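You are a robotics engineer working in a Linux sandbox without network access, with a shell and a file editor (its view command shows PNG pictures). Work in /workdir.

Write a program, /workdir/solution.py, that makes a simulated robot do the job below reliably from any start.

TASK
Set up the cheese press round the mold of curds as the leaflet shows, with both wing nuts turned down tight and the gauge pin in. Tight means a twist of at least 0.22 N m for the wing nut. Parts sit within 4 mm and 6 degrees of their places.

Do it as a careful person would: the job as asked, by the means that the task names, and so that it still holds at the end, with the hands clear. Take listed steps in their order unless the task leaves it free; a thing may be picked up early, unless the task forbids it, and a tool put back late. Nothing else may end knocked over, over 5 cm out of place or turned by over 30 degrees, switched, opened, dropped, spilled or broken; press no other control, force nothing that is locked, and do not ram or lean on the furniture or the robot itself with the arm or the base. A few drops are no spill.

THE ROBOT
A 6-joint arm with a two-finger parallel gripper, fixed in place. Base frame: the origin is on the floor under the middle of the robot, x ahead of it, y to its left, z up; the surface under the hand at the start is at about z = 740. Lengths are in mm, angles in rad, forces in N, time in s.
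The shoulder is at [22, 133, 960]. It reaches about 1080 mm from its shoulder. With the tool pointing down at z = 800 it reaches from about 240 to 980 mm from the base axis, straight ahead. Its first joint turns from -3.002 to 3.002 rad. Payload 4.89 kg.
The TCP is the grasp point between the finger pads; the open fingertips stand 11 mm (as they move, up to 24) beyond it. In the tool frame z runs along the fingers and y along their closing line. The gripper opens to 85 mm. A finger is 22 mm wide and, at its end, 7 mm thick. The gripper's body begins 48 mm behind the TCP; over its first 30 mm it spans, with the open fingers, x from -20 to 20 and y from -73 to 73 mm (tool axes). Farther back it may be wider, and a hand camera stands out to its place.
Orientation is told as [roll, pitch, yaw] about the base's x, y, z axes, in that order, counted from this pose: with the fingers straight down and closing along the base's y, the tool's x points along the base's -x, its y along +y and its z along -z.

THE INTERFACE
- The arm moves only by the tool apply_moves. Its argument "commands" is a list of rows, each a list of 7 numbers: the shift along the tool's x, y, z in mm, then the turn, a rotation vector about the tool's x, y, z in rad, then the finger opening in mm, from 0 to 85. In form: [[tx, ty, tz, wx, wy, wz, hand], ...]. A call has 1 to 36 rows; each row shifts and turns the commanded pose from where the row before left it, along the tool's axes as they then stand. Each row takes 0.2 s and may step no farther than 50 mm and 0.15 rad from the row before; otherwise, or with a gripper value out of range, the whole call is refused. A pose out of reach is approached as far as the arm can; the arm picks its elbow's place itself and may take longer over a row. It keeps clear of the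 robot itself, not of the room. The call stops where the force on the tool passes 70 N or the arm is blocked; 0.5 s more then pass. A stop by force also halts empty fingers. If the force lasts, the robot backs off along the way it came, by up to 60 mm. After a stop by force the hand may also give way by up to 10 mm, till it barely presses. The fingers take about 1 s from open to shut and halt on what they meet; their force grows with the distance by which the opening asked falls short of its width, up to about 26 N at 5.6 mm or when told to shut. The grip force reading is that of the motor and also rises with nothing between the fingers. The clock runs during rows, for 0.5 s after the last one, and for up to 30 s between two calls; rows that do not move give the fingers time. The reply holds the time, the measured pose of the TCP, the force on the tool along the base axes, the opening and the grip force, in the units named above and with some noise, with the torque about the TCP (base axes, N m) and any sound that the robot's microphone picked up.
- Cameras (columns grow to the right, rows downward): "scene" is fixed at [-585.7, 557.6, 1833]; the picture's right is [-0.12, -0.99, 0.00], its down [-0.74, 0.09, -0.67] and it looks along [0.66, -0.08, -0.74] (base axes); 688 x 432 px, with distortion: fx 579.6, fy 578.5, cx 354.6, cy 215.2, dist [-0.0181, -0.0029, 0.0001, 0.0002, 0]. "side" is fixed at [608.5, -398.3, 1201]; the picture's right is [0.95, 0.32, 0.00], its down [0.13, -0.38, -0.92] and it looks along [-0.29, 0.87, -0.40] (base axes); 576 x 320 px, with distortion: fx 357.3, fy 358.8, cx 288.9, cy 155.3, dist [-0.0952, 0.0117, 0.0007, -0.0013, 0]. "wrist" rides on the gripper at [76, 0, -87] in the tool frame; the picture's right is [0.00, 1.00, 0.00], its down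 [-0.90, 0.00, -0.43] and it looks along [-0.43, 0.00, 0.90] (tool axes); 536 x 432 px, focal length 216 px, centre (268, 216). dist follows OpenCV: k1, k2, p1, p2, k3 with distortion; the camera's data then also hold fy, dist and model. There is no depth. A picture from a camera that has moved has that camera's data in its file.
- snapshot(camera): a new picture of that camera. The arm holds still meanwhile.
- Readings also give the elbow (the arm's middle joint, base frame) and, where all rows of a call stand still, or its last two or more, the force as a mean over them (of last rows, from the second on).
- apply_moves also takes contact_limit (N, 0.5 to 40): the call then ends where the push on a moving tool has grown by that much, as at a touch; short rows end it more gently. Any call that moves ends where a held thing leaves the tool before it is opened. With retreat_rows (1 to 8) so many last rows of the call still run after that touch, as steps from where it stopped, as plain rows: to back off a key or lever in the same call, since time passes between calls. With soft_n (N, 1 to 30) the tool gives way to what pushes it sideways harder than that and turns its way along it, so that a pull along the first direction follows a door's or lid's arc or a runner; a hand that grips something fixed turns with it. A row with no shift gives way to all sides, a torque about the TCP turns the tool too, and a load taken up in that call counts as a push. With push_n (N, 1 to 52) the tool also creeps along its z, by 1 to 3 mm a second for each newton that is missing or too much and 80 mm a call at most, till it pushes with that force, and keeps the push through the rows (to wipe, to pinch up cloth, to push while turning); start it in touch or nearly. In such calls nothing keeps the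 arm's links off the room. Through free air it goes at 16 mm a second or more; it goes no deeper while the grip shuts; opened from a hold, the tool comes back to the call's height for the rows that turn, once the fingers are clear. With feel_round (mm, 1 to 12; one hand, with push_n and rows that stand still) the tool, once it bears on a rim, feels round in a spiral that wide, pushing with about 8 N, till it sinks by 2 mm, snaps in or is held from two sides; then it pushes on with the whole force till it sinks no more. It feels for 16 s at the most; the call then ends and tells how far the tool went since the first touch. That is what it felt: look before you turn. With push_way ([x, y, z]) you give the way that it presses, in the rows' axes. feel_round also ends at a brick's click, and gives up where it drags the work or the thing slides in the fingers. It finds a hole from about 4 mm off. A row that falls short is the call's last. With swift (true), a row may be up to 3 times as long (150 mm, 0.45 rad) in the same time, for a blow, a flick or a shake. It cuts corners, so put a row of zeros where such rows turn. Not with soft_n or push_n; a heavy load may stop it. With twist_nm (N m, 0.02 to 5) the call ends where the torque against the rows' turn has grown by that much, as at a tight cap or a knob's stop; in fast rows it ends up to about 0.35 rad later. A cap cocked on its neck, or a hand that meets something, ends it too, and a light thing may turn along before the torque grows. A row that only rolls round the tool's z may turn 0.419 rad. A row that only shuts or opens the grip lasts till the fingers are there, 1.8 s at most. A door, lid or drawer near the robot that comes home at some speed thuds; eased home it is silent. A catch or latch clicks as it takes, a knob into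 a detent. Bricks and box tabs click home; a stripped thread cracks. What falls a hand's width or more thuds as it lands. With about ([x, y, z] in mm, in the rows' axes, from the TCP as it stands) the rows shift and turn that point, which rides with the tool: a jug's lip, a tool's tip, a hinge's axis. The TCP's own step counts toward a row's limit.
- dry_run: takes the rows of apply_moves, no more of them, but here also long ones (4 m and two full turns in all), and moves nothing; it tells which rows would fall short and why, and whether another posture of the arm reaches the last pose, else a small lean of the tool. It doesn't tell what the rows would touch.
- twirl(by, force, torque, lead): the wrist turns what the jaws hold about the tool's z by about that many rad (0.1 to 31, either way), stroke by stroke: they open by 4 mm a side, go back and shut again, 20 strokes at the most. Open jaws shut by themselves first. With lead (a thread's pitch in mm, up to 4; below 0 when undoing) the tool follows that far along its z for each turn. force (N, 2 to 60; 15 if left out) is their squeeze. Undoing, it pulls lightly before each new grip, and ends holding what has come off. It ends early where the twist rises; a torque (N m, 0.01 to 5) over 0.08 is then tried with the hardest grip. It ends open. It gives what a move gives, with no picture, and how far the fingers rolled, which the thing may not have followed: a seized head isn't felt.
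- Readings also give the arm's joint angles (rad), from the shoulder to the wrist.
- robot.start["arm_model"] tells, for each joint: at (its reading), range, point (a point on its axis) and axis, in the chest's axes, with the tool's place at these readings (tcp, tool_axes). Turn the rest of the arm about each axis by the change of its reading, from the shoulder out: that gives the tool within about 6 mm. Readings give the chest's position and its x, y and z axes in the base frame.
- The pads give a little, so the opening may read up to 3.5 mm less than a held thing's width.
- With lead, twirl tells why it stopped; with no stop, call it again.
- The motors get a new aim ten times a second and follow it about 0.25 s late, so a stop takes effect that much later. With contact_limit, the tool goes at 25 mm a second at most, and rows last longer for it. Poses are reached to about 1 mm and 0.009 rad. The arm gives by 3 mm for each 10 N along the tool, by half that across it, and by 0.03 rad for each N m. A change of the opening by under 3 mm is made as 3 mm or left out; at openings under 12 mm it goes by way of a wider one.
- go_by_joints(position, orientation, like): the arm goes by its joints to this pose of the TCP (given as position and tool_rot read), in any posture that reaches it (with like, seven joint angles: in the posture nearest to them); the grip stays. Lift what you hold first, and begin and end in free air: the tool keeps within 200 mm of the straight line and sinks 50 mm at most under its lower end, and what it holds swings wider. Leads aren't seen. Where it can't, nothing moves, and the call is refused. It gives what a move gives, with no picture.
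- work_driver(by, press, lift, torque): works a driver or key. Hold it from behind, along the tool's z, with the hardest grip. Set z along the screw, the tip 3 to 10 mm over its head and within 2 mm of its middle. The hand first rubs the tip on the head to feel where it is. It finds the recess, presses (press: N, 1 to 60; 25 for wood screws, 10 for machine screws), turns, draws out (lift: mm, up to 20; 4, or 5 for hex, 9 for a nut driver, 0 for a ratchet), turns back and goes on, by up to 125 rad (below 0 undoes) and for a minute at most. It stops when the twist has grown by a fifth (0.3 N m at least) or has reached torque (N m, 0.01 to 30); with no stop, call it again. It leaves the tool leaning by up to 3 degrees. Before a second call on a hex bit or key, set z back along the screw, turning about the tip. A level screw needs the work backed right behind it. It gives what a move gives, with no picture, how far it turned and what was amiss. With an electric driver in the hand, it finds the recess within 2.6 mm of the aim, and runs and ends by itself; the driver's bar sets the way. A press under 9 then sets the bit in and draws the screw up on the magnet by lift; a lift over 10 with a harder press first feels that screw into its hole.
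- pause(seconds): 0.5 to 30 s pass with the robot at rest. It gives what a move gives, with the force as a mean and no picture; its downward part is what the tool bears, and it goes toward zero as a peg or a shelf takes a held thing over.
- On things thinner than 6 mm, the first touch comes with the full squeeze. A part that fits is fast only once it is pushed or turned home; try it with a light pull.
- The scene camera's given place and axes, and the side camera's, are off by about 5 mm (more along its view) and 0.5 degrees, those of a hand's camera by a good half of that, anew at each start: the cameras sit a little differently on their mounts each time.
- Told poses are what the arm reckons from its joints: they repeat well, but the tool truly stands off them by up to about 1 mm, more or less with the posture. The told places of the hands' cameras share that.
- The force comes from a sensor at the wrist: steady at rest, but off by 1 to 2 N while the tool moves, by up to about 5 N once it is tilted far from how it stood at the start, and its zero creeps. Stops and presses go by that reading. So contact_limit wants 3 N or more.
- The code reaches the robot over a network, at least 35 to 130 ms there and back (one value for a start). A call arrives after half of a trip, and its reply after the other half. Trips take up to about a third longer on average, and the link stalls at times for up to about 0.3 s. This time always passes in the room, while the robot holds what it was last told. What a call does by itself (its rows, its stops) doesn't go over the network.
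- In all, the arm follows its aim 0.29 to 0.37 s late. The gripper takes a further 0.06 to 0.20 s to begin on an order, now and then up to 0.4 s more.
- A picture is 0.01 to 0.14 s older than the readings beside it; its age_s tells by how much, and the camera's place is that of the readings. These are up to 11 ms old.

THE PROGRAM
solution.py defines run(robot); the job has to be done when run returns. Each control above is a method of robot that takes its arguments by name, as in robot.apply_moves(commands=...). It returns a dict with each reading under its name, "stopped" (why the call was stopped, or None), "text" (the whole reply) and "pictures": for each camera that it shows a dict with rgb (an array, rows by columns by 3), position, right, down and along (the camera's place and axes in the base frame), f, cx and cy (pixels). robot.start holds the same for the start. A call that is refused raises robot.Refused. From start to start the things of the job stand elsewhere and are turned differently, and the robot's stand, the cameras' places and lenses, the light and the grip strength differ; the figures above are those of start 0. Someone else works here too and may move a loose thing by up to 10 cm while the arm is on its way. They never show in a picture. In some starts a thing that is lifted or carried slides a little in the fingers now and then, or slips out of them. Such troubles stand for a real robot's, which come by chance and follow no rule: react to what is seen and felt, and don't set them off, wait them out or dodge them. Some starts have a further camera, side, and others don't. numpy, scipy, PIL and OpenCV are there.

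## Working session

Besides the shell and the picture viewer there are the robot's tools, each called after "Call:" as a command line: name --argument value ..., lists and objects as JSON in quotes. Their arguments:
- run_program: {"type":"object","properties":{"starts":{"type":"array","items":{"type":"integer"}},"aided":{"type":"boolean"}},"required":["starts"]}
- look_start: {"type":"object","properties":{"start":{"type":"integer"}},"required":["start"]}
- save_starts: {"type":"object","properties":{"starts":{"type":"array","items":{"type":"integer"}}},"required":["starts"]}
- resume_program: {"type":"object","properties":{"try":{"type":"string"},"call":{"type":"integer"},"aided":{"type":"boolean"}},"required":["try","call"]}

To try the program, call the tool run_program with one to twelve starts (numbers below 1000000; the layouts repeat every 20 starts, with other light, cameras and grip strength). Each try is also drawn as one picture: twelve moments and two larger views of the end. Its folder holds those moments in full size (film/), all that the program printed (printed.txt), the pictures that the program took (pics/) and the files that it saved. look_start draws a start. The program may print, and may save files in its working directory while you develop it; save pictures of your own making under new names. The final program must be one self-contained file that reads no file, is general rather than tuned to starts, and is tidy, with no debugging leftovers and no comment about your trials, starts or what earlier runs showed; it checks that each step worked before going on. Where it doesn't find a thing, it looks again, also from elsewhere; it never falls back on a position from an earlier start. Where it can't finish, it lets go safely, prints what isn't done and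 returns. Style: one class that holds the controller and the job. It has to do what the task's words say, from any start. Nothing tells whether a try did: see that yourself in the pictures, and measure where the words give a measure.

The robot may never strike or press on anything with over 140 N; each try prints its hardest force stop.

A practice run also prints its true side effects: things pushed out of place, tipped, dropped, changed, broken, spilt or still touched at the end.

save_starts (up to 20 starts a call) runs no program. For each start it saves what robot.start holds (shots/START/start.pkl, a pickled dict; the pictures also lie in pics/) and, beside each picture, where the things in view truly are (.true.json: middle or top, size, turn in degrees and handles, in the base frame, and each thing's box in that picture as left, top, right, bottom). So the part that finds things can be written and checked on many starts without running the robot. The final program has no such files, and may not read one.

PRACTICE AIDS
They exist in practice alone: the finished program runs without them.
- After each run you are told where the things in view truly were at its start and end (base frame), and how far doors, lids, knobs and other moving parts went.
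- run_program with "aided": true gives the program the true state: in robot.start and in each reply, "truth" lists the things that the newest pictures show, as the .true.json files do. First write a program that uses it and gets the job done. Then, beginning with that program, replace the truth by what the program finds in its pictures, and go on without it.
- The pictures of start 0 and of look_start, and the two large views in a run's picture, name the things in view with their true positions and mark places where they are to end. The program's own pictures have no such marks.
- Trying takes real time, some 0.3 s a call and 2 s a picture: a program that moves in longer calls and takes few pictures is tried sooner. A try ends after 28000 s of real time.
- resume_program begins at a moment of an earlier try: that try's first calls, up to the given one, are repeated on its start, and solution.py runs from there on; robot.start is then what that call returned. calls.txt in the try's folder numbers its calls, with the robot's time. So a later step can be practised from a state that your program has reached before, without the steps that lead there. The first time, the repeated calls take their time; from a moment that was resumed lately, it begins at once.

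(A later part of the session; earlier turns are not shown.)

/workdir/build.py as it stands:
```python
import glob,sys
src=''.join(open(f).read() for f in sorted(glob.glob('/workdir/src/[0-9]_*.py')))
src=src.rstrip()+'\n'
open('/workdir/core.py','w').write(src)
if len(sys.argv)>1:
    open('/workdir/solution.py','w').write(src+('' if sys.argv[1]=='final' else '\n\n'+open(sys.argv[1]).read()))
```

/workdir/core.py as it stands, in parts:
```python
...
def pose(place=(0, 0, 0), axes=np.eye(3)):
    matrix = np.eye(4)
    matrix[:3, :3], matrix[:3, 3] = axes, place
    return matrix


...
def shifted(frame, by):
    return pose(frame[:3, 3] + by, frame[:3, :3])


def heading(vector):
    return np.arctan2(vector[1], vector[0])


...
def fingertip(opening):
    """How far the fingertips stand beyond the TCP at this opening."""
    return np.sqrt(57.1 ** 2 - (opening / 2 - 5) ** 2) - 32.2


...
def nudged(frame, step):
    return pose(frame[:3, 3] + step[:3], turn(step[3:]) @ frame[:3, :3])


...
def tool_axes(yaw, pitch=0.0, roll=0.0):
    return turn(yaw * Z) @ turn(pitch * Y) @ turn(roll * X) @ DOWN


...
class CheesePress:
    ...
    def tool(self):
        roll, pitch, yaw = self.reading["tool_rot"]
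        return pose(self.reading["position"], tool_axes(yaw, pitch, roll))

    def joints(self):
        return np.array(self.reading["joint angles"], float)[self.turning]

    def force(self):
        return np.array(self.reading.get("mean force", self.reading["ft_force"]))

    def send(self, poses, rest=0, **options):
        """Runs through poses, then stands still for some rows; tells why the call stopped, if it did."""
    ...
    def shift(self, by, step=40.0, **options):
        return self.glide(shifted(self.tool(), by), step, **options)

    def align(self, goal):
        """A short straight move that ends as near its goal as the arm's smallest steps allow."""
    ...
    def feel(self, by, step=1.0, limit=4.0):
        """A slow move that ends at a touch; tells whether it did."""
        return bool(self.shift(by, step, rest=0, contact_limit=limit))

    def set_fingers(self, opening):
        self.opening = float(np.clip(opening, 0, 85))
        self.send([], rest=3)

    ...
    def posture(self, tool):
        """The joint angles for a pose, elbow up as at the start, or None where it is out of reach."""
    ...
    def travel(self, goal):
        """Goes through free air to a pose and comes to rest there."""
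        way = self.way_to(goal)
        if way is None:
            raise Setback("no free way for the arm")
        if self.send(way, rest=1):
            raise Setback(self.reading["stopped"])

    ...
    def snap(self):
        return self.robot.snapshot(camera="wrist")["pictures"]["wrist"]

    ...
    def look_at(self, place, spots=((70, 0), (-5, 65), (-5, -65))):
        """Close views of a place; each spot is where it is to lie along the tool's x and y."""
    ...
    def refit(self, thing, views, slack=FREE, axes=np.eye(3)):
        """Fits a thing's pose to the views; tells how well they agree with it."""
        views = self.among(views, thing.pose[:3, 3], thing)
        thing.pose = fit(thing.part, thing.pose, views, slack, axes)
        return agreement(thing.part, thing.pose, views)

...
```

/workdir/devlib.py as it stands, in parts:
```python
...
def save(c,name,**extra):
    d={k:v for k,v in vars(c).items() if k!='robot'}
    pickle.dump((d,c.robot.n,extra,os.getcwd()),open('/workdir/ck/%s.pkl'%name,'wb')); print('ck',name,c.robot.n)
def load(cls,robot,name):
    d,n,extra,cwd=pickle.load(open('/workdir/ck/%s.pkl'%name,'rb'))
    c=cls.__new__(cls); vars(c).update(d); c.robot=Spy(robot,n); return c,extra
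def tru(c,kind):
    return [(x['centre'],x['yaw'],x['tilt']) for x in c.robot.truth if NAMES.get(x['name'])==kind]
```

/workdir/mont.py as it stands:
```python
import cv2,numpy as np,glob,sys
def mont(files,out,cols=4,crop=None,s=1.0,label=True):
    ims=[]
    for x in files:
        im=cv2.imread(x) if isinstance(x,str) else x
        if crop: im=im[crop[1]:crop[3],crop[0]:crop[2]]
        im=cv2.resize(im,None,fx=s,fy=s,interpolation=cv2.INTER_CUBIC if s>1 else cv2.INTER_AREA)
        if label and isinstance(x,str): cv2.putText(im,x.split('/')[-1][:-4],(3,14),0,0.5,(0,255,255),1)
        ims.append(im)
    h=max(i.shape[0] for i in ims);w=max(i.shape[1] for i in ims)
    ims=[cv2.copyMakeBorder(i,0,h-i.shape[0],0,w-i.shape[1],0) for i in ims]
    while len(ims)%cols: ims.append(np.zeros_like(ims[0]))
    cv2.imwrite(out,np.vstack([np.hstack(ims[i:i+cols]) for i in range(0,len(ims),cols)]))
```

```bash
cd /workdir && cut -c1-175 runs/018_start2/log.txt | sed 's/{"joints.*//' | sed -n '7,60p'; cd runs/018_start2/pics; python3 -c "
import sys,glob; sys.path.insert(0,'/workdir')
from mont import mont
mont(sorted(glob.glob('*png'))[3:5],'/tmp/m.png',2,s=1.4)"
```

```text
  #423 apply n=10  t=707 p=[692.3 450.9 814.1] r=[ -0.1   0.1 128.4] F=[0.2 1.5 1.1] M=[-0.23  0.02  0.02] w=54.0 g=0 j6=-1.80  
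  #424 snap wrist
pre nut 0.5472871951825355 [ 0.03  0.64 -0.01]
  #425 apply n=10 {'contact_limit': 5.0} t=710 p=[693.6 451.3 785. ] r=[ -0.1   0.1 128.4] F=[-0.2  0.8  0.6] M=[-0.12 -0.02  0.02] w=54.0 g=0 j6=-1.80  
  #426 apply n=2  t=711 p=[693.3 450.5 781.8] r=[  0.1  -0.4 128.4] F=[0.4 0.7 1.1] M=[-0.12  0.07  0.01] w=54.0 g=0 j6=-1.80  
  #427 apply n=2  t=712 p=[693.2 450.6 781.9] r=[ -0.2   0.1 128.4] F=[0.1 1.1 1.1] M=[-0.17  0.04  0.01] w=54.0 g=0 j6=-1.80  
  #428 apply n=7 {'contact_limit': 4.0} t=714 p=[692.5 451.2 775. ] r=[ -0.1   0.1 128.4] F=[0.5 0.8 0.5] M=[-0.12  0.09  0.01] w=54.0 g=0 j6=-1.79  
  #429 apply n=3  t=716 p=[692.5 451.3 775.3] r=[ -0.2   0.1 128.4] F=[0.4 1.  0.9] M=[-0.15  0.05  0.01] w=41.6 g=39 j6=-1.79  {'mean force': [0.45, 0.89, 0.77], "joints allo
  #430 apply n=4  t=717 p=[692.1 451.  804.8] r=[ -0.1   0.1 128.4] F=[0.5 1.6 0.2] M=[-0.26  0.09 -0.01] w=41.6 g=39 j6=-1.79  
  #431 apply n=28  t=725 p=[498.2 642.7 995.5] r=[ -7.5 -88.3  52.6] F=[ 2.6 -0.2  1.9] M=[-0.23  0.19  0.39] w=41.6 g=39 j6=-0.00  
  #432 snap wrist
grip nut 0.5050480754782465 [ 0.89 -0.13  0.79] [-0.38  4.07  0.73]
guide rod 0.21173268370095372 [ 0.24  0.1  -0.  ]
  #433 apply n=2  t=726 p=[497.9 643.1 976.6] r=[-154.4  -87.6 -161.1] F=[2.4 0.4 2. ] M=[-0.25  0.16  0.31] w=41.6 g=39 j6=-0.02  
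  #434 apply n=2  t=727 p=[497.4 642.1 972.2] r=[-154.1  -87.7 -160.9] F=[2.6 0.2 2. ] M=[-0.24  0.17  0.34] w=41.6 g=39 j6=-0.02  
  #435 apply n=2  t=728 p=[496.9 643.4 972.5] r=[-154.2  -87.7 -160.8] F=[ 3.1 -0.1  2.4] M=[-0.29  0.2   0.42] w=41.6 g=39 j6=-0.02  
  #436 apply n=10 {'contact_limit': 4.0} t=730 p=[497.1 642.6 967.9] r=[-153.7  -87.7 -161.3] F=[ 2.8 -0.5  2.5] M=[-0.25  0.18  0.39] w=41.6 g=39 j6=-0.02 stopped in row 7: t
tap nut [0. 0. 0.] True 0.9765718857400998
  #437 apply n=1  t=731 p=[497.1 643.  971.8] r=[-154.   -87.7 -161.1] F=[3.1 0.3 1.6] M=[-0.18  0.12  0.37] w=41.6 g=39 j6=-0.02  
  #438 apply n=2  t=732 p=[497.1 643.1 971.9] r=[-154.2  -87.7 -160.8] F=[3.1 0.2 1.4] M=[-0.18  0.1   0.38] w=41.6 g=39 j6=-0.02  
  #439 apply n=2  t=733 p=[496.4 643.6 972.1] r=[-154.2  -87.7 -160.8] F=[3.5 0.1 1.7] M=[-0.2   0.12  0.43] w=41.6 g=39 j6=-0.02  
  #440 apply n=10 {'contact_limit': 4.0} t=735 p=[496.4 643.  968. ] r=[-154.4  -87.5 -160.7] F=[ 2.6 -0.4  2. ] M=[-0.23  0.14  0.31] w=41.6 g=38 j6=-0.02 stopped in row 7: t
tap nut [-1.  0.  0.] True 0.876571885740077
  #441 apply n=1  t=736 p=[496.3 642.9 972.1] r=[-154.7  -87.5 -160.4] F=[ 2.5 -0.1  1.6] M=[-0.21  0.13  0.35] w=41.6 g=39 j6=-0.02  
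  #442 apply n=2  t=737 p=[496.8 641.5 972. ] r=[-154.9  -87.5 -160.7] F=[3.  0.6 2.4] M=[-0.27  0.2   0.33] w=41.6 g=39 j6=-0.02  
  #443 apply n=2  t=738 p=[498.2 642.  972. ] r=[-154.8  -87.5 -160.3] F=[2.5 0.3 2.3] M=[-0.27  0.21  0.31] w=41.6 g=39 j6=-0.02  
  #444 apply n=10 {'contact_limit': 4.0} t=741 p=[497.8 641.9 965.8] r=[-156.5  -87.5 -158.6] F=[2.  0.  2.6] M=[-0.24  0.23  0.38] w=41.6 g=39 j6=-0.02 stopped in row 8: the 
tap nut [ 0. -1.  0.] True 3.0765718857401225
  #445 apply n=3  t=742 p=[497.8 641.9 965.8] r=[-156.3  -87.5 -158.8] F=[1.4 0.2 2.3] M=[-0.25  0.25  0.32] w=41.6 g=39 j6=-0.02  {'mean force': [1.66, 0.05, 2.33], "joints a
down nut True 0.0 0.9234281142598775 [-0.84 -0.25  0.03]
  #446 apply n=3  t=744 p=[497.9 641.9 965.8] r=[-156.2  -87.5 -158.8] F=[2.9 0.3 2.5] M=[-0.27  0.19  0.35] w=53.6 g=0 j6=-0.02  {'mean force': [2.63, 0.41, 2.53], "joints al
  #447 apply n=4  t=745 p=[473.8 617.1 964.8] r=[-156.3  -87.5 -158.7] F=[2.9 0.7 1.8] M=[-0.2   0.14  0.32] w=53.6 g=0 j6=-0.02  
  #448 apply n=15  t=750 p=[ 545.4  612.  1066.3] r=[-0.2 -0.1 43.4] F=[ 0.6  1.1 -0.1] M=[-0.16  0.1   0.01] w=85.2 g=0 j6=-0.03  
  #449 snap wrist
  #450 apply n=4  t=752 p=[ 470.5  692.3 1067. ] r=[ 0.2  0.1 42.9] F=[0.8 1.3 0.6] M=[-0.19  0.11 -0.01] w=85.2 g=0 j6=0.12  
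  #451 snap wrist
```

View /tmp/m.png

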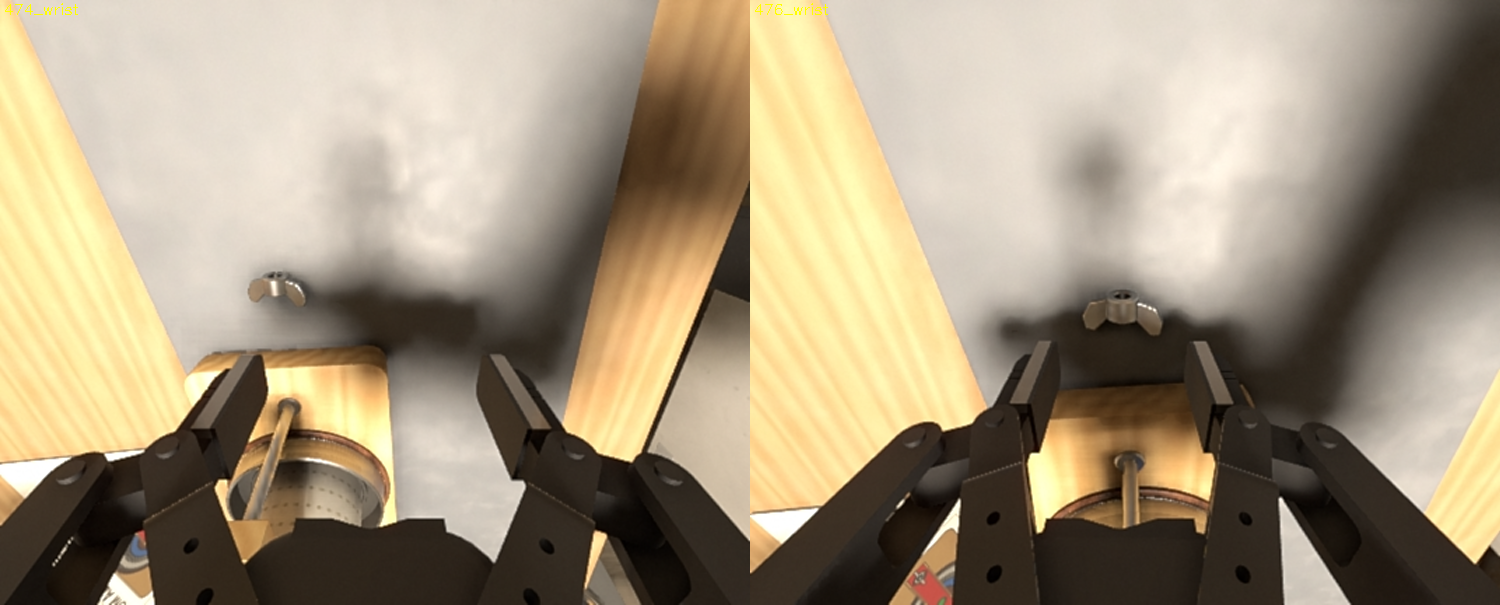

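```bash
cd /workdir && cat > t6.py <<'EOF'
import sys; sys.path.insert(0,"/workdir")
from devlib import *
def roll(c,angle,lead=0.0,**o):
    n=int(np.ceil(abs(angle)/o.pop('step',0.4)))
    c.reading=c.robot.apply_moves(commands=[[0,0,lead/n,0,0,angle/n,c.opening]]*n+[[0,0,0,0,0,0,c.opening]]*o.pop('rest',0),**o)
    return c.reading['stopped']
def run(robot):
    c,_=load(CheesePress,robot,'nut2_2')
    try:
        for t in [t for t in c.things if t.kind=='nut']:
            best=None
            for s in (1,-1):
                T=pose(t.pose[:3,3]+(3.5-6+fingertip(42))*Z,tool_axes(heading(s*t.pose[:3,0])-np.pi/2))
                j=c.posture(T)
                if j is not None and (best is None or j[5]<best[0]): best=(j[5],T)
            T=best[1]; c.opening=54.
            c.travel(shifted(T,30*Z)); c.align(shifted(T,8*Z)); c.feel(-8*Z); c.align(T)
            z0=T[2,3]; total=0
            for k in range(40):
                c.send([],rest=3); m0=c.reading['torque'][2]
                c.set_fingers(33); w=c.reading['grip_width']; f=c.force(); j0=c.joints()[5]
                st=roll(c,np.pi,0.625,twist_nm=0.2,rest=3); d=c.joints()[5]-j0; total+=d
                print(k,'w',w,'F',f,'->',c.force(),'Mz',m0,c.reading['torque'][2],'d %.2f'%d,'z %.1f'%(c.tool()[2,3]-z0),[x[0][2] for x in tru(c,'nut')] if k%5==0 else '',(st or '')[:60])
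                c.set_fingers(54)
                if st: break
                roll(c,-np.pi)
            c.shift(40*Z)
            t.pose=nudged(t.pose,np.r_[0,0,-total*1.25/2/np.pi,0,0,-total])
        c.refit(t,c.look_at(t.pose[:3,3],((0,55),(0,-55))))
        save(c,'tight_2')
    except Setback as e: print('SETBACK',e)
EOF
python3 build.py t6.py
```

```text
(no output)
```

Call:
resume_program --try "018_start2" --call 451 --aided true

```text
start 2: the program ran to its end; ended at 1139 s after 190 calls; force stops 0; side effects: none; picture: runs/019_start2/film.png
truly, at the start (base frame, mm): cheese press base middle [573.0, 582.0, 853.0], turned 133.0 degrees; whey dish middle [406.0, 760.0, 763.0], turned -45.0 degrees; curd mold middle [265.0, 803.0, 784.0], turned -45.0 degrees; follower disc middle [293.0, 654.0, 766.0], turned -45.0 degrees; pusher block middle [179.0, 679.0, 771.0], turned -32.0 degrees; press bar middle [374.0, 492.0, 760.0], turned -18.0 degrees; top bar middle [802.0, 421.0, 758.0], turned -45.0 degrees; spring seat middle [626.0, 173.0, 744.0], turned 2.0 degrees; press spring middle [781.0, 365.0, 768.0], turned -108.0 degrees; brass collar middle [780.0, 274.0, 756.0], turned -148.0 degrees; spring seat middle [589.0, 308.0, 756.0], turned -68.0 degrees; press spring middle [542.0, 292.0, 768.0], turned 157.0 degrees; brass collar middle [621.0, 233.0, 756.0], turned 60.0 degrees; gauge pin middle [707.0, 205.0, 792.0], turned -45.0 degrees; wing nut middle [663.0, 304.0, 760.0], turned 31.0 degrees; wing nut middle [694.0, 447.0, 760.0], turned -142.0 degrees
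truly, at the end (base frame, mm): cheese press base middle [573.0, 583.0, 853.0], turned 133.0 degrees; whey dish middle [572.0, 583.0, 790.0], turned -110.0 degrees; curd mold middle [570.0, 584.0, 815.0], turned -98.0 degrees; follower disc middle [570.0, 585.0, 837.0], turned -83.0 degrees; pusher block middle [571.0, 585.0, 851.0], turned -88.0 degrees; press bar middle [573.0, 583.0, 879.0], turned -47.0 degrees; top bar middle [572.0, 582.0, 933.0], turned -47.0 degrees; spring seat middle [637.0, 514.0, 884.0], turned 5.0 degrees; press spring middle [637.0, 513.0, 904.0], turned -97.0 degrees; brass collar middle [637.0, 513.0, 936.0], turned -108.0 degrees; spring seat middle [508.0, 653.0, 898.0], turned -64.0 degrees; press spring middle [508.0, 652.0, 918.0], turned 104.0 degrees; brass collar middle [508.0, 653.0, 951.0], turned 29.0 degrees; gauge pin middle [707.0, 205.0, 792.0], turned -45.0 degrees; wing nut middle [637.0, 514.0, 952.0], turned -114.0 degrees; wing nut middle [506.0, 656.0, 965.0], turned 108.0 degrees
0.04 d 3.15 z -3.9  
7 w 42.0 F [0.35 0.86 0.19] -> [ 1.17 -2.17  0.61] Mz 0.01 0.05 d 3.14 z -5.1  
8 w 42.0 F [0.37 1.85 0.75] -> [-0.15 -2.88 -0.17] Mz 0.01 0.05 d 3.14 z -6.1  
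9 w 42.0 F [0.28 0.95 0.51] -> [ 0.  -3.   2.7] Mz 0.01 0.05 d 3.14 z -6.5  
10 w 42.0 F [-0.31  1.44  0.11] -> [ 0.75 -2.87  0.63] Mz 0.0 0.06 d 3.15 z -7.5 [955.0, 961.0] 
11 w 42.0 F [0.21 1.01 0.61] -> [ 1.2  -2.57  2.88] Mz 0.0 0.05 d 3.14 z -8.2  
12 w 42.0 F [0.52 1.28 0.86] -> [ 0.33 -3.07  0.39] Mz 0.01 0.04 d 3.14 z -9.5  
13 w 42.0 F [0.73 1.01 1.96] -> [ 1.32 -1.74  2.99] Mz 0.01 0.05 d 3.15 z -9.5  
14 w 42.0 F [-0.08  0.42  0.73] -> [ 0.93 -2.8   3.21] Mz 0.01 0.05 d 3.14 z -10.6  
15 w 42.0 F [0.32 1.12 1.83] -> [-0.6  3.1 -0.1] Mz 0.0 -0.05 d 2.41 z -11.6 [952.0, 965.0] stopped in row 8: the torque grew by the amount asked; the c
0 w 41.6 F [0.39 1.22 1.08] -> [-1.03  0.28  4.77] Mz 0.02 0.01 d 3.14 z 1.1 [952.0, 966.0] 
1 w 41.6 F [0.3  0.97 0.43] -> [-0.4  -0.28  4.49] Mz 0.01 0.0 d 3.15 z 0.6  
2 w 41.6 F [-0.06  0.33  0.73] -> [-0.66  0.2   4.78] Mz 0.0 0.0 d 3.15 z -0.3  
3 w 41.6 F [0.23 1.27 0.57] -> [-0.35 -0.62  4.38] Mz 0.01 0.03 d 3.15 z -1.3  
4 w 41.6 F [0.83 1.01 0.74] -> [-0.86  0.36  4.97] Mz 0.0 0.02 d 3.14 z -1.8  
5 w 41.6 F [-0.24  0.85  1.07] -> [-1.02  0.06  4.23] Mz 0.0 0.01 d 3.14 z -2.6 [952.0, 966.0] 
6 w 41.6 F [-0.12  0.79  1.06] -> [-0.53 -0.57  4.71] Mz 0.01 0.03 d 3.14 z -3.6  
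7 w 41.6 F [0.03 1.   0.86] -> [-0.25 -0.69  4.76] Mz 0.02 0.01 d 3.15 z -4.1  
8 w 41.6 F [0.09 0.85 0.64] -> [-0.1   0.16  4.76] Mz 0.02 0.0 d 3.15 z -4.9  
9 w 41.6 F [0.38 0.95 0.67] -> [-0.01 -0.84  5.11] Mz 0.01 0.01 d 3.15 z -5.8  
10 w 41.6 F [0.59 1.06 1.16] -> [-0.57 -0.6   4.96] Mz 0.01 0.02 d 3.15 z -6.8 [952.0, 966.0] 
11 w 41.6 F [0.16 0.81 0.5 ] -> [-0.35 -0.51  5.05] Mz 0.01 0.01 d 3.15 z -7.6  
12 w 41.6 F [0.68 0.8  0.6 ] -> [-0.33 -1.08  5.01] Mz 0.0 0.01 d 3.15 z -8.4  
13 w 41.2 F [0.39 0.82 0.93] -> [ 0.06 -0.42  5.17] Mz 0.01 0.01 d 3.15 z -8.8  
14 w 41.2 F [0.38 0.89 1.7 ] -> [ 0.05 -1.1   5.12] Mz 0.01 0.01 d 3.14 z -9.7  
15 w 41.2 F [0.12 1.45 1.87] -> [-0.27  0.04  4.69] Mz 0.02 0.0 d 3.14 z -10.2 [952.0, 966.0] 
16 w 41.2 F [-0.16  1.12  2.41] -> [-0.31 -1.03  5.12] Mz 0.0 0.06 d 3.15 z -12.0  
17 w 41.2 F [-1.47  1.8   0.96] -> [-0.1  -0.93  4.38] Mz 0.01 0.04 d 3.14 z -11.6  
18 w 41.2 F [-2.45  2.14  2.07] -> [0.3 1.5 2. ] Mz 0.01 0.03 d 0.70 z -12.9  stopped in row 4: the torque grew by the amount asked; the c
ck tight_2 641
```

```bash
cd /workdir && grep -n "torque grew" runs/019_start2/log.txt | cut -c1-600; head -8 runs/019_start2/printed.txt
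cat > t6.py <<'EOF'
import sys; sys.path.insert(0,"/workdir")
from devlib import *
def roll(c,angle,lead=0.0,**o):
    n=int(np.ceil(abs(angle)/o.pop('step',0.4)))
    c.reading=c.robot.apply_moves(commands=[[0,0,lead/n,0,0,angle/n,c.opening]]*n+[[0,0,0,0,0,0,c.opening]]*o.pop('rest',0),**o)
    return c.reading['stopped']
def visit(c,t,n):
    best=None
    for s in (1,-1):
        T=pose(t.pose[:3,3]+(3.5-6+fingertip(42))*Z,tool_axes(heading(s*t.pose[:3,0])-np.pi/2))
        j=c.posture(T)
        if j is not None and (best is None or j[5]<best[0]): best=(j[5],T)
    T=best[1]; c.opening=54.
    c.travel(shifted(T,30*Z)); c.align(shifted(T,8*Z)); c.feel(-8*Z); c.align(T)
    z0=T[2,3]; total=0; out=[]
    for k in range(n):
        c.set_fingers(33); w=c.reading['grip_width']; j0=c.joints()[5]
        for h in range(2):
            st=roll(c,np.pi/2,0.31,twist_nm=0.4,rest=2,step=0.2); out.append(c.reading['torque'][2])
            if st: break
        d=c.joints()[5]-j0; total+=d
        if st: print(c.reading['text'][:400])
        c.set_fingers(54)
        if st: break
        if k<n-1: roll(c,-np.pi)
    c.shift(30*Z)
    t.pose=nudged(t.pose,np.r_[0,0,-total*1.25/2/np.pi,0,0,-total])
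    print(w,out,'z %.1f'%t.pose[2,3],[x[0][2] for x in tru(c,'nut')],[x[0][2] for x in tru(c,'collar')],[x[0][2] for x in tru(c,'seat')])
    return st
def run(robot):
    c,_=load(CheesePress,robot,'nut2_2')
    try:
        N=[t for t in c.things if t.kind=='nut']
        for t in N: visit(c,t,6)
        done=0
        for k in range(24):
            if visit(c,N[k%2],2): done+=1
            if done>=3: break
            c.snap()
        c.refit(t,c.look_at(t.pose[:3,3],((0,55),(0,-55))))
        save(c,'tight_2')
    except Setback as e: print('SETBACK',e)
EOF
python3 build.py t6.py
```

```text
84:  #535 apply n=11 {'twist_nm': 0.2} t=924 p=[636.7 513.8 969.4] r=[  0.2   0.  -41.1] F=[-0.6  3.1 -0.1] M=[-0.14  0.02 -0.05] w=41.2 g=36 j6=1.27 stopped in row 8: the torque grew by the amount asked; the commanded pose is now the measured one {"joints allow a turn about the tool's z of": [1.745, -4.189], 'stopped in row 8': 'the torque grew by the amount asked; the commanded pose is now the measured one'}
184:  #635 apply n=11 {'twist_nm': 0.2} t=1132 p=[504.1 654.8 967.9] r=[ 0.2 -0.1 16.6] F=[0.3 1.5 2. ] M=[-0.13  0.16  0.03] w=41.2 g=40 j6=0.52 stopped in row 4: the torque grew by the amount asked; the commanded pose is now the measured one {"joints allow a turn about the tool's z of": [2.443, -3.491], 'stopped in row 4': 'the torque grew by the amount asked; the commanded pose is now the measured one'}
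0 w 42.0 F [0.81 1.28 0.96] -> [ 0.91 -2.55  0.76] Mz 0.01 0.04 d 3.14 z 0.4 [961.0, 961.0] 
1 w 42.0 F [0.63 1.09 1.53] -> [ 0.84 -2.53  3.43] Mz 0.01 0.04 d 3.14 z 0.1  
2 w 42.0 F [-0.03  1.26  0.52] -> [ 2.05 -3.46  2.93] Mz 0.01 0.03 d 3.14 z -1.1  
3 w 42.0 F [0.59 0.94 0.7 ] -> [-0.15 -2.48  2.72] Mz 0.0 0.04 d 3.14 z -1.6  
4 w 42.0 F [0.45 1.75 0.8 ] -> [-0.16 -2.68  0.45] Mz -0.01 0.03 d 3.14 z -3.1  
5 w 42.0 F [0.14 1.07 0.58] -> [ 1.58 -1.67  0.78] Mz -0.01 0.04 d 3.14 z -3.8 [958.0, 961.0] 
6 w 42.0 F [0.38 1.18 1.47] -> [ 0.67 -2.88  2.86] Mz 0.01 0.04 d 3.15 z -3.9  
7 w 42.0 F [0.35 0.86 0.19] -> [ 1.17 -2.17  0.61] Mz 0.01 0.05 d 3.14 z -5.1  
```

Call:
resume_program --try "018_start2" --call 451 --aided true

```text
start 2: the program ran to its end; ended at 1098 s after 170 calls; force stops 0; side effects: none; picture: runs/020_start2/film.png
truly, at the start (base frame, mm): cheese press base middle [573.0, 582.0, 853.0], turned 133.0 degrees; whey dish middle [406.0, 760.0, 763.0], turned -45.0 degrees; curd mold middle [265.0, 803.0, 784.0], turned -45.0 degrees; follower disc middle [293.0, 654.0, 766.0], turned -45.0 degrees; pusher block middle [179.0, 679.0, 771.0], turned -32.0 degrees; press bar middle [374.0, 492.0, 760.0], turned -18.0 degrees; top bar middle [802.0, 421.0, 758.0], turned -45.0 degrees; spring seat middle [626.0, 173.0, 744.0], turned 2.0 degrees; press spring middle [781.0, 365.0, 768.0], turned -108.0 degrees; brass collar middle [780.0, 274.0, 756.0], turned -148.0 degrees; spring seat middle [589.0, 308.0, 756.0], turned -68.0 degrees; press spring middle [542.0, 292.0, 768.0], turned 157.0 degrees; brass collar middle [621.0, 233.0, 756.0], turned 60.0 degrees; gauge pin middle [707.0, 205.0, 792.0], turned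 -45.0 degrees; wing nut middle [663.0, 304.0, 760.0], turned 31.0 degrees; wing nut middle [694.0, 447.0, 760.0], turned -142.0 degrees
truly, at the end (base frame, mm): cheese press base middle [572.0, 583.0, 853.0], turned 133.0 degrees; whey dish middle [572.0, 583.0, 790.0], turned -110.0 degrees; curd mold middle [571.0, 583.0, 815.0], turned -98.0 degrees; follower disc middle [571.0, 584.0, 837.0], turned -83.0 degrees; pusher block middle [571.0, 584.0, 850.0], turned -88.0 degrees; press bar middle [573.0, 583.0, 877.0], turned -47.0 degrees; top bar middle [572.0, 584.0, 931.0], turned -47.0 degrees; spring seat middle [637.0, 514.0, 889.0], turned 5.0 degrees; press spring middle [637.0, 513.0, 909.0], turned -98.0 degrees; brass collar middle [637.0, 514.0, 941.0], turned -107.0 degrees; spring seat middle [508.0, 653.0, 889.0], turned -66.0 degrees; press spring middle [508.0, 653.0, 909.0], turned 103.0 degrees; brass collar middle [508.0, 653.0, 941.0], turned 43.0 degrees; gauge pin middle [707.0, 205.0, 792.0], turned -45.0 degrees; wing nut middle [637.0, 513.0, 955.0], turned 165.0 degrees; wing nut middle [508.0, 653.0, 955.0], turned 155.0 degrees
42.0 [0.01, 0.06, 0.04, 0.04, 0.03, 0.04, 0.02, 0.05, 0.01, 0.04, 0.01, 0.04] z 957.1 [958.0, 961.0] [942.0, 942.0] [890.0, 890.0]
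42.0 [0.04, 0.04, 0.04, 0.05, 0.04, 0.05, 0.04, 0.03, -0.02, -0.01, -0.01, 0.05] z 957.0 [958.0, 958.0] [942.0, 942.0] [890.0, 890.0]
42.0 [0.02, 0.05, 0.01, 0.03] z 955.9 [956.0, 958.0] [942.0, 942.0] [890.0, 890.0]
42.0 [-0.01, -0.02, 0.01, -0.02] z 955.7 [956.0, 956.0] [942.0, 942.0] [890.0, 890.0]
42.0 [0.03, 0.02, 0.04, 0.1] z 954.6 [955.0, 956.0] [941.0, 942.0] [889.0, 890.0]
42.0 [0.08, 0.11, 0.13, 0.3] z 954.5 [955.0, 955.0] [941.0, 941.0] [889.0, 889.0]
clock: 1063.5
position: [637.1, 513.2, 974.9]
tool_rot: [-0.009, 0.0, 1.241]
ft_force: [0.2, 0.9, 0.5]
torque: [-0.12, 0.08, -0.2]
grip_width: 42.0
grip_force: 38.1
joint angles: [0.555, 0.7, 0.0, 1.049, 1.754, 1.578, -0.686]
elbow: [289.1, 150.0, 1285.1]
joints allow a turn about the tool's z of: [3.665, -2.269]
chest position: [0.1, 0.0, 959.9]
chest axes: [[1.0, 0.0, 0.0], [0.0, 1.0, 0.0], [0.0
42.0 [-0.2] z 954.5 [955.0, 955.0] [941.0, 941.0] [889.0, 889.0]
clock: 1077.0
position: [507.8, 652.8, 974.5]
tool_rot: [-0.001, -0.003, 0.874]
ft_force: [0.3, 1.5, 1.3]
torque: [-0.05, 0.35, -0.2]
grip_width: 41.6
grip_force: 36.7
joint angles: [0.799, 0.754, 0.0, 0.951, 1.709, 1.573, -0.075]
elbow: [258.1, 214.0, 1270.0]
joints allow a turn about the tool's z of: [3.142, -2.967]
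chest position: [0.1, 0.0, 959.9]
chest axes: [[1.0, 0.0, 0.0], [0.0, 1.0, 0.0],
42.0 [-0.2] z 954.5 [955.0, 955.0] [941.0, 941.0] [889.0, 889.0]
clock: 1091.5
position: [637.2, 512.7, 974.1]
tool_rot: [-0.004, 0.002, 0.278]
ft_force: [0.9, 0.8, 0.1]
torque: [-0.14, 0.15, 0.02]
grip_width: 33.2
grip_force: 0.0
joint angles: [0.553, 0.703, 0.0, 1.042, 1.744, 1.574, 0.276]
elbow: [290.2, 150.0, 1284.1]
joints allow a turn about the tool's z of: [2.793, -3.316]
chest position: [0.1, 0.0, 959.9]
chest axes: [[1.0, 0.0, 0.0], [0.0, 1.0, 0.0], [0
42.0 [0.02] z 954.4 [955.0, 955.0] [941.0, 941.0] [889.0, 889.0]
ck tight_2 621
```

```bash
cd /workdir && cut -c1-200 runs/020_start2/log.txt | sed 's/{"joints.*//; s/{.mean force.*//' | tail -58 | grep -v snap | cut -c1-170
```

```text
  #564 apply n=10 {'twist_nm': 0.4} t=998 p=[637.1 513.  976. ] r=[  0.    0.  -84.3] F=[-0.7  0.5  1.2] M=[-0.14  0.    0.02] w=42.0 g=40 j6=2.02  
  #565 apply n=3  t=1000 p=[637.3 513.3 977.2] r=[  0.    0.  -84.3] F=[-0.3  0.9  0.7] M=[-0.15 -0.01  0.  ] w=54.4 g=0 j6=2.02  
  #566 apply n=8  t=1003 p=[637.1 513.3 976.7] r=[-0.1  0.1 95.7] F=[0.  0.5 0.8] M=[-0.09  0.01  0.02] w=54.4 g=0 j6=-1.12  
  #567 apply n=3  t=1004 p=[637.2 513.3 976.9] r=[-0.1  0.1 95.7] F=[-0.1  0.5  0.6] M=[-0.09  0.01  0.  ] w=42.0 g=40 j6=-1.12  
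  #568 apply n=10 {'twist_nm': 0.4} t=1007 p=[637.  513.5 976.5] r=[-0.1  0.1  5.8] F=[0.6 1.  1. ] M=[-0.16  0.08  0.04] w=42.0 g=40 j6=0.45  
  #569 apply n=10 {'twist_nm': 0.4} t=1010 p=[637.2 513.8 976.2] r=[ -0.1  -0.1 -84.4] F=[0.4 0.1 0.3] M=[-0.05  0.06  0.1 ] w=42.0 g=41 j6=2.03  
  #570 apply n=3  t=1012 p=[637.3 513.8 976.2] r=[ -0.1  -0.1 -84.4] F=[0.1 0.6 0.4] M=[-0.1   0.05  0.  ] w=54.4 g=0 j6=2.03  
  #571 apply n=2  t=1013 p=[ 637.1  513.5 1006.4] r=[ -0.1  -0.1 -84.4] F=[0.1 1.4 0.4] M=[-0.21  0.03 -0.01] w=54.4 g=0 j6=2.03  
  #573 apply n=19  t=1018 p=[ 507.8  652.5 1006.4] r=[ 0.   0.  55.2] F=[0.2 0.8 1.1] M=[-0.12  0.05  0.01] w=54.4 g=0 j6=-0.16  
  #574 apply n=2  t=1019 p=[507.7 652.4 983.8] r=[ 0.   0.  55.1] F=[0.5 1.2 0.8] M=[-0.2   0.09  0.  ] w=54.4 g=0 j6=-0.16  
  #575 apply n=8 {'contact_limit': 4.0} t=1021 p=[507.8 652.5 975.9] r=[ 0.   0.  55.1] F=[1.3 1.3 1.2] M=[-0.2   0.2   0.01] w=54.4 g=0 j6=-0.16  
  #576 apply n=2  t=1022 p=[506.9 652.9 975.2] r=[ 0.   0.  55.1] F=[0.6 1.1 0.8] M=[-0.18  0.1   0.01] w=54.4 g=0 j6=-0.16  
  #577 apply n=2  t=1023 p=[508.  652.5 976.3] r=[ 0.   0.  55.1] F=[0.4 1.1 0.6] M=[-0.18  0.07  0.02] w=54.4 g=0 j6=-0.16  
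  #578 apply n=3  t=1026 p=[507.8 652.7 976.4] r=[ 0.   0.  55.1] F=[0.5 1.2 0.8] M=[-0.18  0.1   0.02] w=42.0 g=40 j6=-0.16  
  #579 apply n=10 {'twist_nm': 0.4} t=1028 p=[507.9 652.6 976.1] r=[  0.    0.  -34.7] F=[0.8 0.8 0.7] M=[-0.15  0.14  0.08] w=42.0 g=40 j6=1.41  
  #580 apply n=10 {'twist_nm': 0.4} t=1032 p=[507.8 652.6 975.8] r=[  -0.1    0.  -124.7] F=[ 0.5  0.9 -1.2] M=[-0.16  0.09  0.11] w=42.0 g=40 j6=2.98  
  #581 apply n=3  t=1034 p=[508.  652.8 976.3] r=[  -0.1    0.  -125.2] F=[0.6 1.8 0.5] M=[-0.28  0.12  0.01] w=54.4 g=0 j6=2.98  
  #582 apply n=8  t=1037 p=[508.  652.9 976.3] r=[ 0.1 -0.2 55. ] F=[0.6 1.3 0.9] M=[-0.2   0.1   0.01] w=54.4 g=0 j6=-0.16  
  #583 apply n=3  t=1039 p=[508.  652.9 976.5] r=[ 0.1 -0.1 55. ] F=[0.8 1.3 1. ] M=[-0.22  0.13  0.02] w=42.0 g=40 j6=-0.16  
  #584 apply n=10 {'twist_nm': 0.4} t=1042 p=[508.1 652.5 976.2] r=[  0.1  -0.1 -34.8] F=[0.3 0.8 1.1] M=[-0.17  0.09  0.13] w=42.0 g=40 j6=1.41  
  #585 apply n=10 {'twist_nm': 0.4} t=1045 p=[507.8 652.6 975.9] r=[   0.    -0.4 -124.7] F=[-0.3 -2.3  0.7] M=[-0.35 -0.12  0.3 ] w=42.0 g=40 j6=2.98  
  #586 apply n=3  t=1046 p=[507.9 652.6 976.4] r=[  -0.1   -0.1 -124.9] F=[0.8 0.8 0.3] M=[-0.12  0.13  0.  ] w=54.4 g=0 j6=2.98  
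  #587 apply n=2  t=1048 p=[ 507.7  652.6 1006.9] r=[  -0.1   -0.1 -124.9] F=[0.2 0.6 0.5] M=[-0.1   0.05 -0.01] w=54.4 g=0 j6=2.98  
  #589 apply n=29  t=1054 p=[ 637.1  513.4 1003.8] r=[-0.1 -0.2 95.7] F=[0.  1.4 1.1] M=[-0.22  0.02  0.01] w=54.4 g=0 j6=-1.12  
  #590 apply n=2  t=1056 p=[636.9 513.6 983.4] r=[ 0.1  0.2 95.7] F=[0.6 0.9 1.3] M=[-0.14  0.11  0.02] w=54.4 g=0 j6=-1.12  
  #591 apply n=2  t=1057 p=[637.1 513.7 982.5] r=[ 0.1  0.2 95.7] F=[0.7 0.5 1.4] M=[-0.08  0.12  0.  ] w=54.4 g=0 j6=-1.12  
  #592 apply n=8 {'contact_limit': 4.0} t=1059 p=[637.3 513.6 974. ] r=[ 0.1  0.2 95.7] F=[0.4 0.9 0.8] M=[-0.15  0.1   0.01] w=54.4 g=0 j6=-1.12  
  #593 apply n=2  t=1060 p=[637.2 513.3 975.2] r=[ 0.1  0.2 95.7] F=[0.4 1.1 0.2] M=[-0.17  0.09  0.  ] w=54.4 g=0 j6=-1.12  
  #594 apply n=3  t=1062 p=[637.1 513.1 975. ] r=[-0.5  0.1 95.7] F=[1.  1.7 0.7] M=[-0.23  0.15  0.01] w=42.0 g=40 j6=-1.11  
  #595 apply n=10 {'twist_nm': 0.4} t=1064 p=[637.1 513.2 974.9] r=[-0.5  0.  71.1] F=[0.2 0.9 0.5] M=[-0.12  0.08 -0.2 ] w=42.0 g=38 j6=-0.69 stopped in row 3: the torqu
  #596 apply n=3  t=1065 p=[637.1 513.2 974.9] r=[-0.5  0.  71.8] F=[0.1 0.7 0.3] M=[-0.12  0.03  0.01] w=53.6 g=0 j6=-0.70  
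  #597 apply n=2  t=1066 p=[ 637.3  513.6 1004.7] r=[-0.5  0.  71.8] F=[0.6 1.2 0.5] M=[-0.19  0.1  -0.02] w=53.6 g=0 j6=-0.70  
  #599 apply n=6  t=1068 p=[ 507.4  652.4 1004.8] r=[ 0.2  0.2 55.1] F=[0.4 0.8 0.9] M=[-0.12  0.07  0.  ] w=53.6 g=0 j6=-0.16  
  #600 apply n=2  t=1070 p=[507.7 652.2 982.2] r=[-0.1 -0.2 55.6] F=[0.6 0.6 0.4] M=[-0.11  0.12  0.01] w=53.6 g=0 j6=-0.17  
  #601 apply n=8 {'contact_limit': 4.0} t=1072 p=[507.8 653.  974.7] r=[-0.1 -0.2 55.6] F=[0.4 1.  1. ] M=[-0.18  0.09  0.01] w=53.6 g=0 j6=-0.17  
  #602 apply n=2  t=1073 p=[507.6 651.9 974.6] r=[-0.1 -0.2 55.6] F=[0.5 1.2 1.3] M=[-0.21  0.08  0.02] w=53.6 g=0 j6=-0.17  
  #603 apply n=2  t=1074 p=[507.2 653.3 974.5] r=[-0.1 -0.2 55.6] F=[0.4 1.  0.9] M=[-0.17  0.08  0.01] w=53.6 g=0 j6=-0.17  
  #604 apply n=3  t=1076 p=[507.8 652.8 974.8] r=[-0.3 -0.3 55.6] F=[0.1 1.6 3.4] M=[-0.08  0.15  0.03] w=42.0 g=40 j6=-0.17  
  #605 apply n=10 {'twist_nm': 0.4} t=1077 p=[507.8 652.8 974.5] r=[-0.1 -0.2 50.1] F=[0.3 1.5 1.3] M=[-0.05  0.35 -0.2 ] w=41.6 g=37 j6=-0.07 stopped in row 3: the torqu
  #606 apply n=3  t=1079 p=[507.9 652.7 974.5] r=[ 0.  -0.2 50.7] F=[0.6 1.3 0.4] M=[-0.2   0.11  0.02] w=54.4 g=0 j6=-0.09  
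  #607 apply n=2  t=1080 p=[ 507.5  652.6 1004.8] r=[ 0.  -0.2 50.7] F=[0.7 0.8 0.5] M=[-0.13  0.13 -0.01] w=54.4 g=0 j6=-0.09  
  #609 apply n=6  t=1082 p=[ 636.9  512.9 1004.6] r=[ 0.1 -0.1 70.9] F=[0.1 1.6 0.6] M=[-0.25  0.06  0.01] w=54.4 g=0 j6=-0.69  
  #610 apply n=2  t=1083 p=[637.3 513.5 982.9] r=[ 0.1  0.  70.9] F=[0.6 0.7 1.1] M=[-0.11  0.09  0.02] w=54.4 g=0 j6=-0.69  
  #611 apply n=8 {'contact_limit': 4.0} t=1085 p=[637.8 513.6 975.3] r=[ 0.1 -0.1 70.9] F=[0.1 1.2 1.3] M=[-0.18  0.03  0.01] w=54.4 g=0 j6=-0.69  
  #612 apply n=2  t=1086 p=[636.6 514.1 974.2] r=[-0.4  0.  71.4] F=[0.2 1.  0.5] M=[-0.15  0.06  0.  ] w=54.4 g=0 j6=-0.69  
  #613 apply n=2  t=1088 p=[636.3 513.  974.4] r=[ 0.1  0.4 70.9] F=[0.2 0.8 0.7] M=[-0.13  0.06  0.01] w=54.4 g=0 j6=-0.68  
  #614 apply n=3  t=1089 p=[637.  512.9 974.7] r=[ 0.   0.4 70.9] F=[0.2 1.  1.2] M=[-0.07  0.37 -0.04] w=42.0 g=39 j6=-0.68  
  #615 apply n=10 {'twist_nm': 0.4} t=1092 p=[637.2 512.7 974.1] r=[-0.2  0.1 15.9] F=[0.9 0.8 0.1] M=[-0.14  0.15  0.02] w=33.2 g=0 j6=0.28 stopped in row 5: the held th
  #616 apply n=3  t=1093 p=[637.1 513.  974.1] r=[-0.2  0.1 16. ] F=[0.8 0.8 0.3] M=[-0.14  0.15  0.  ] w=54.4 g=0 j6=0.28  
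  #617 apply n=2  t=1094 p=[ 636.8  512.9 1004. ] r=[-0.2  0.1 15.9] F=[ 0.7  0.6 -0.2] M=[-0.11  0.12 -0.02] w=54.4 g=0 j6=0.28  
  #618 apply n=5  t=1096 p=[ 544.3  612.2 1059.2] r=[ 0.   0.1 42.8] F=[0.2 0.5 0.4] M=[-0.11  0.05  0.01] w=85.2 g=0 j6=-0.02  
  #620 apply n=4  t=1098 p=[ 470.1  692.5 1060.1] r=[ 0.  -0.3 43.2] F=[0.9 0.9 0.3] M=[-0.13  0.15  0.01] w=85.2 g=0 j6=0.12  
```

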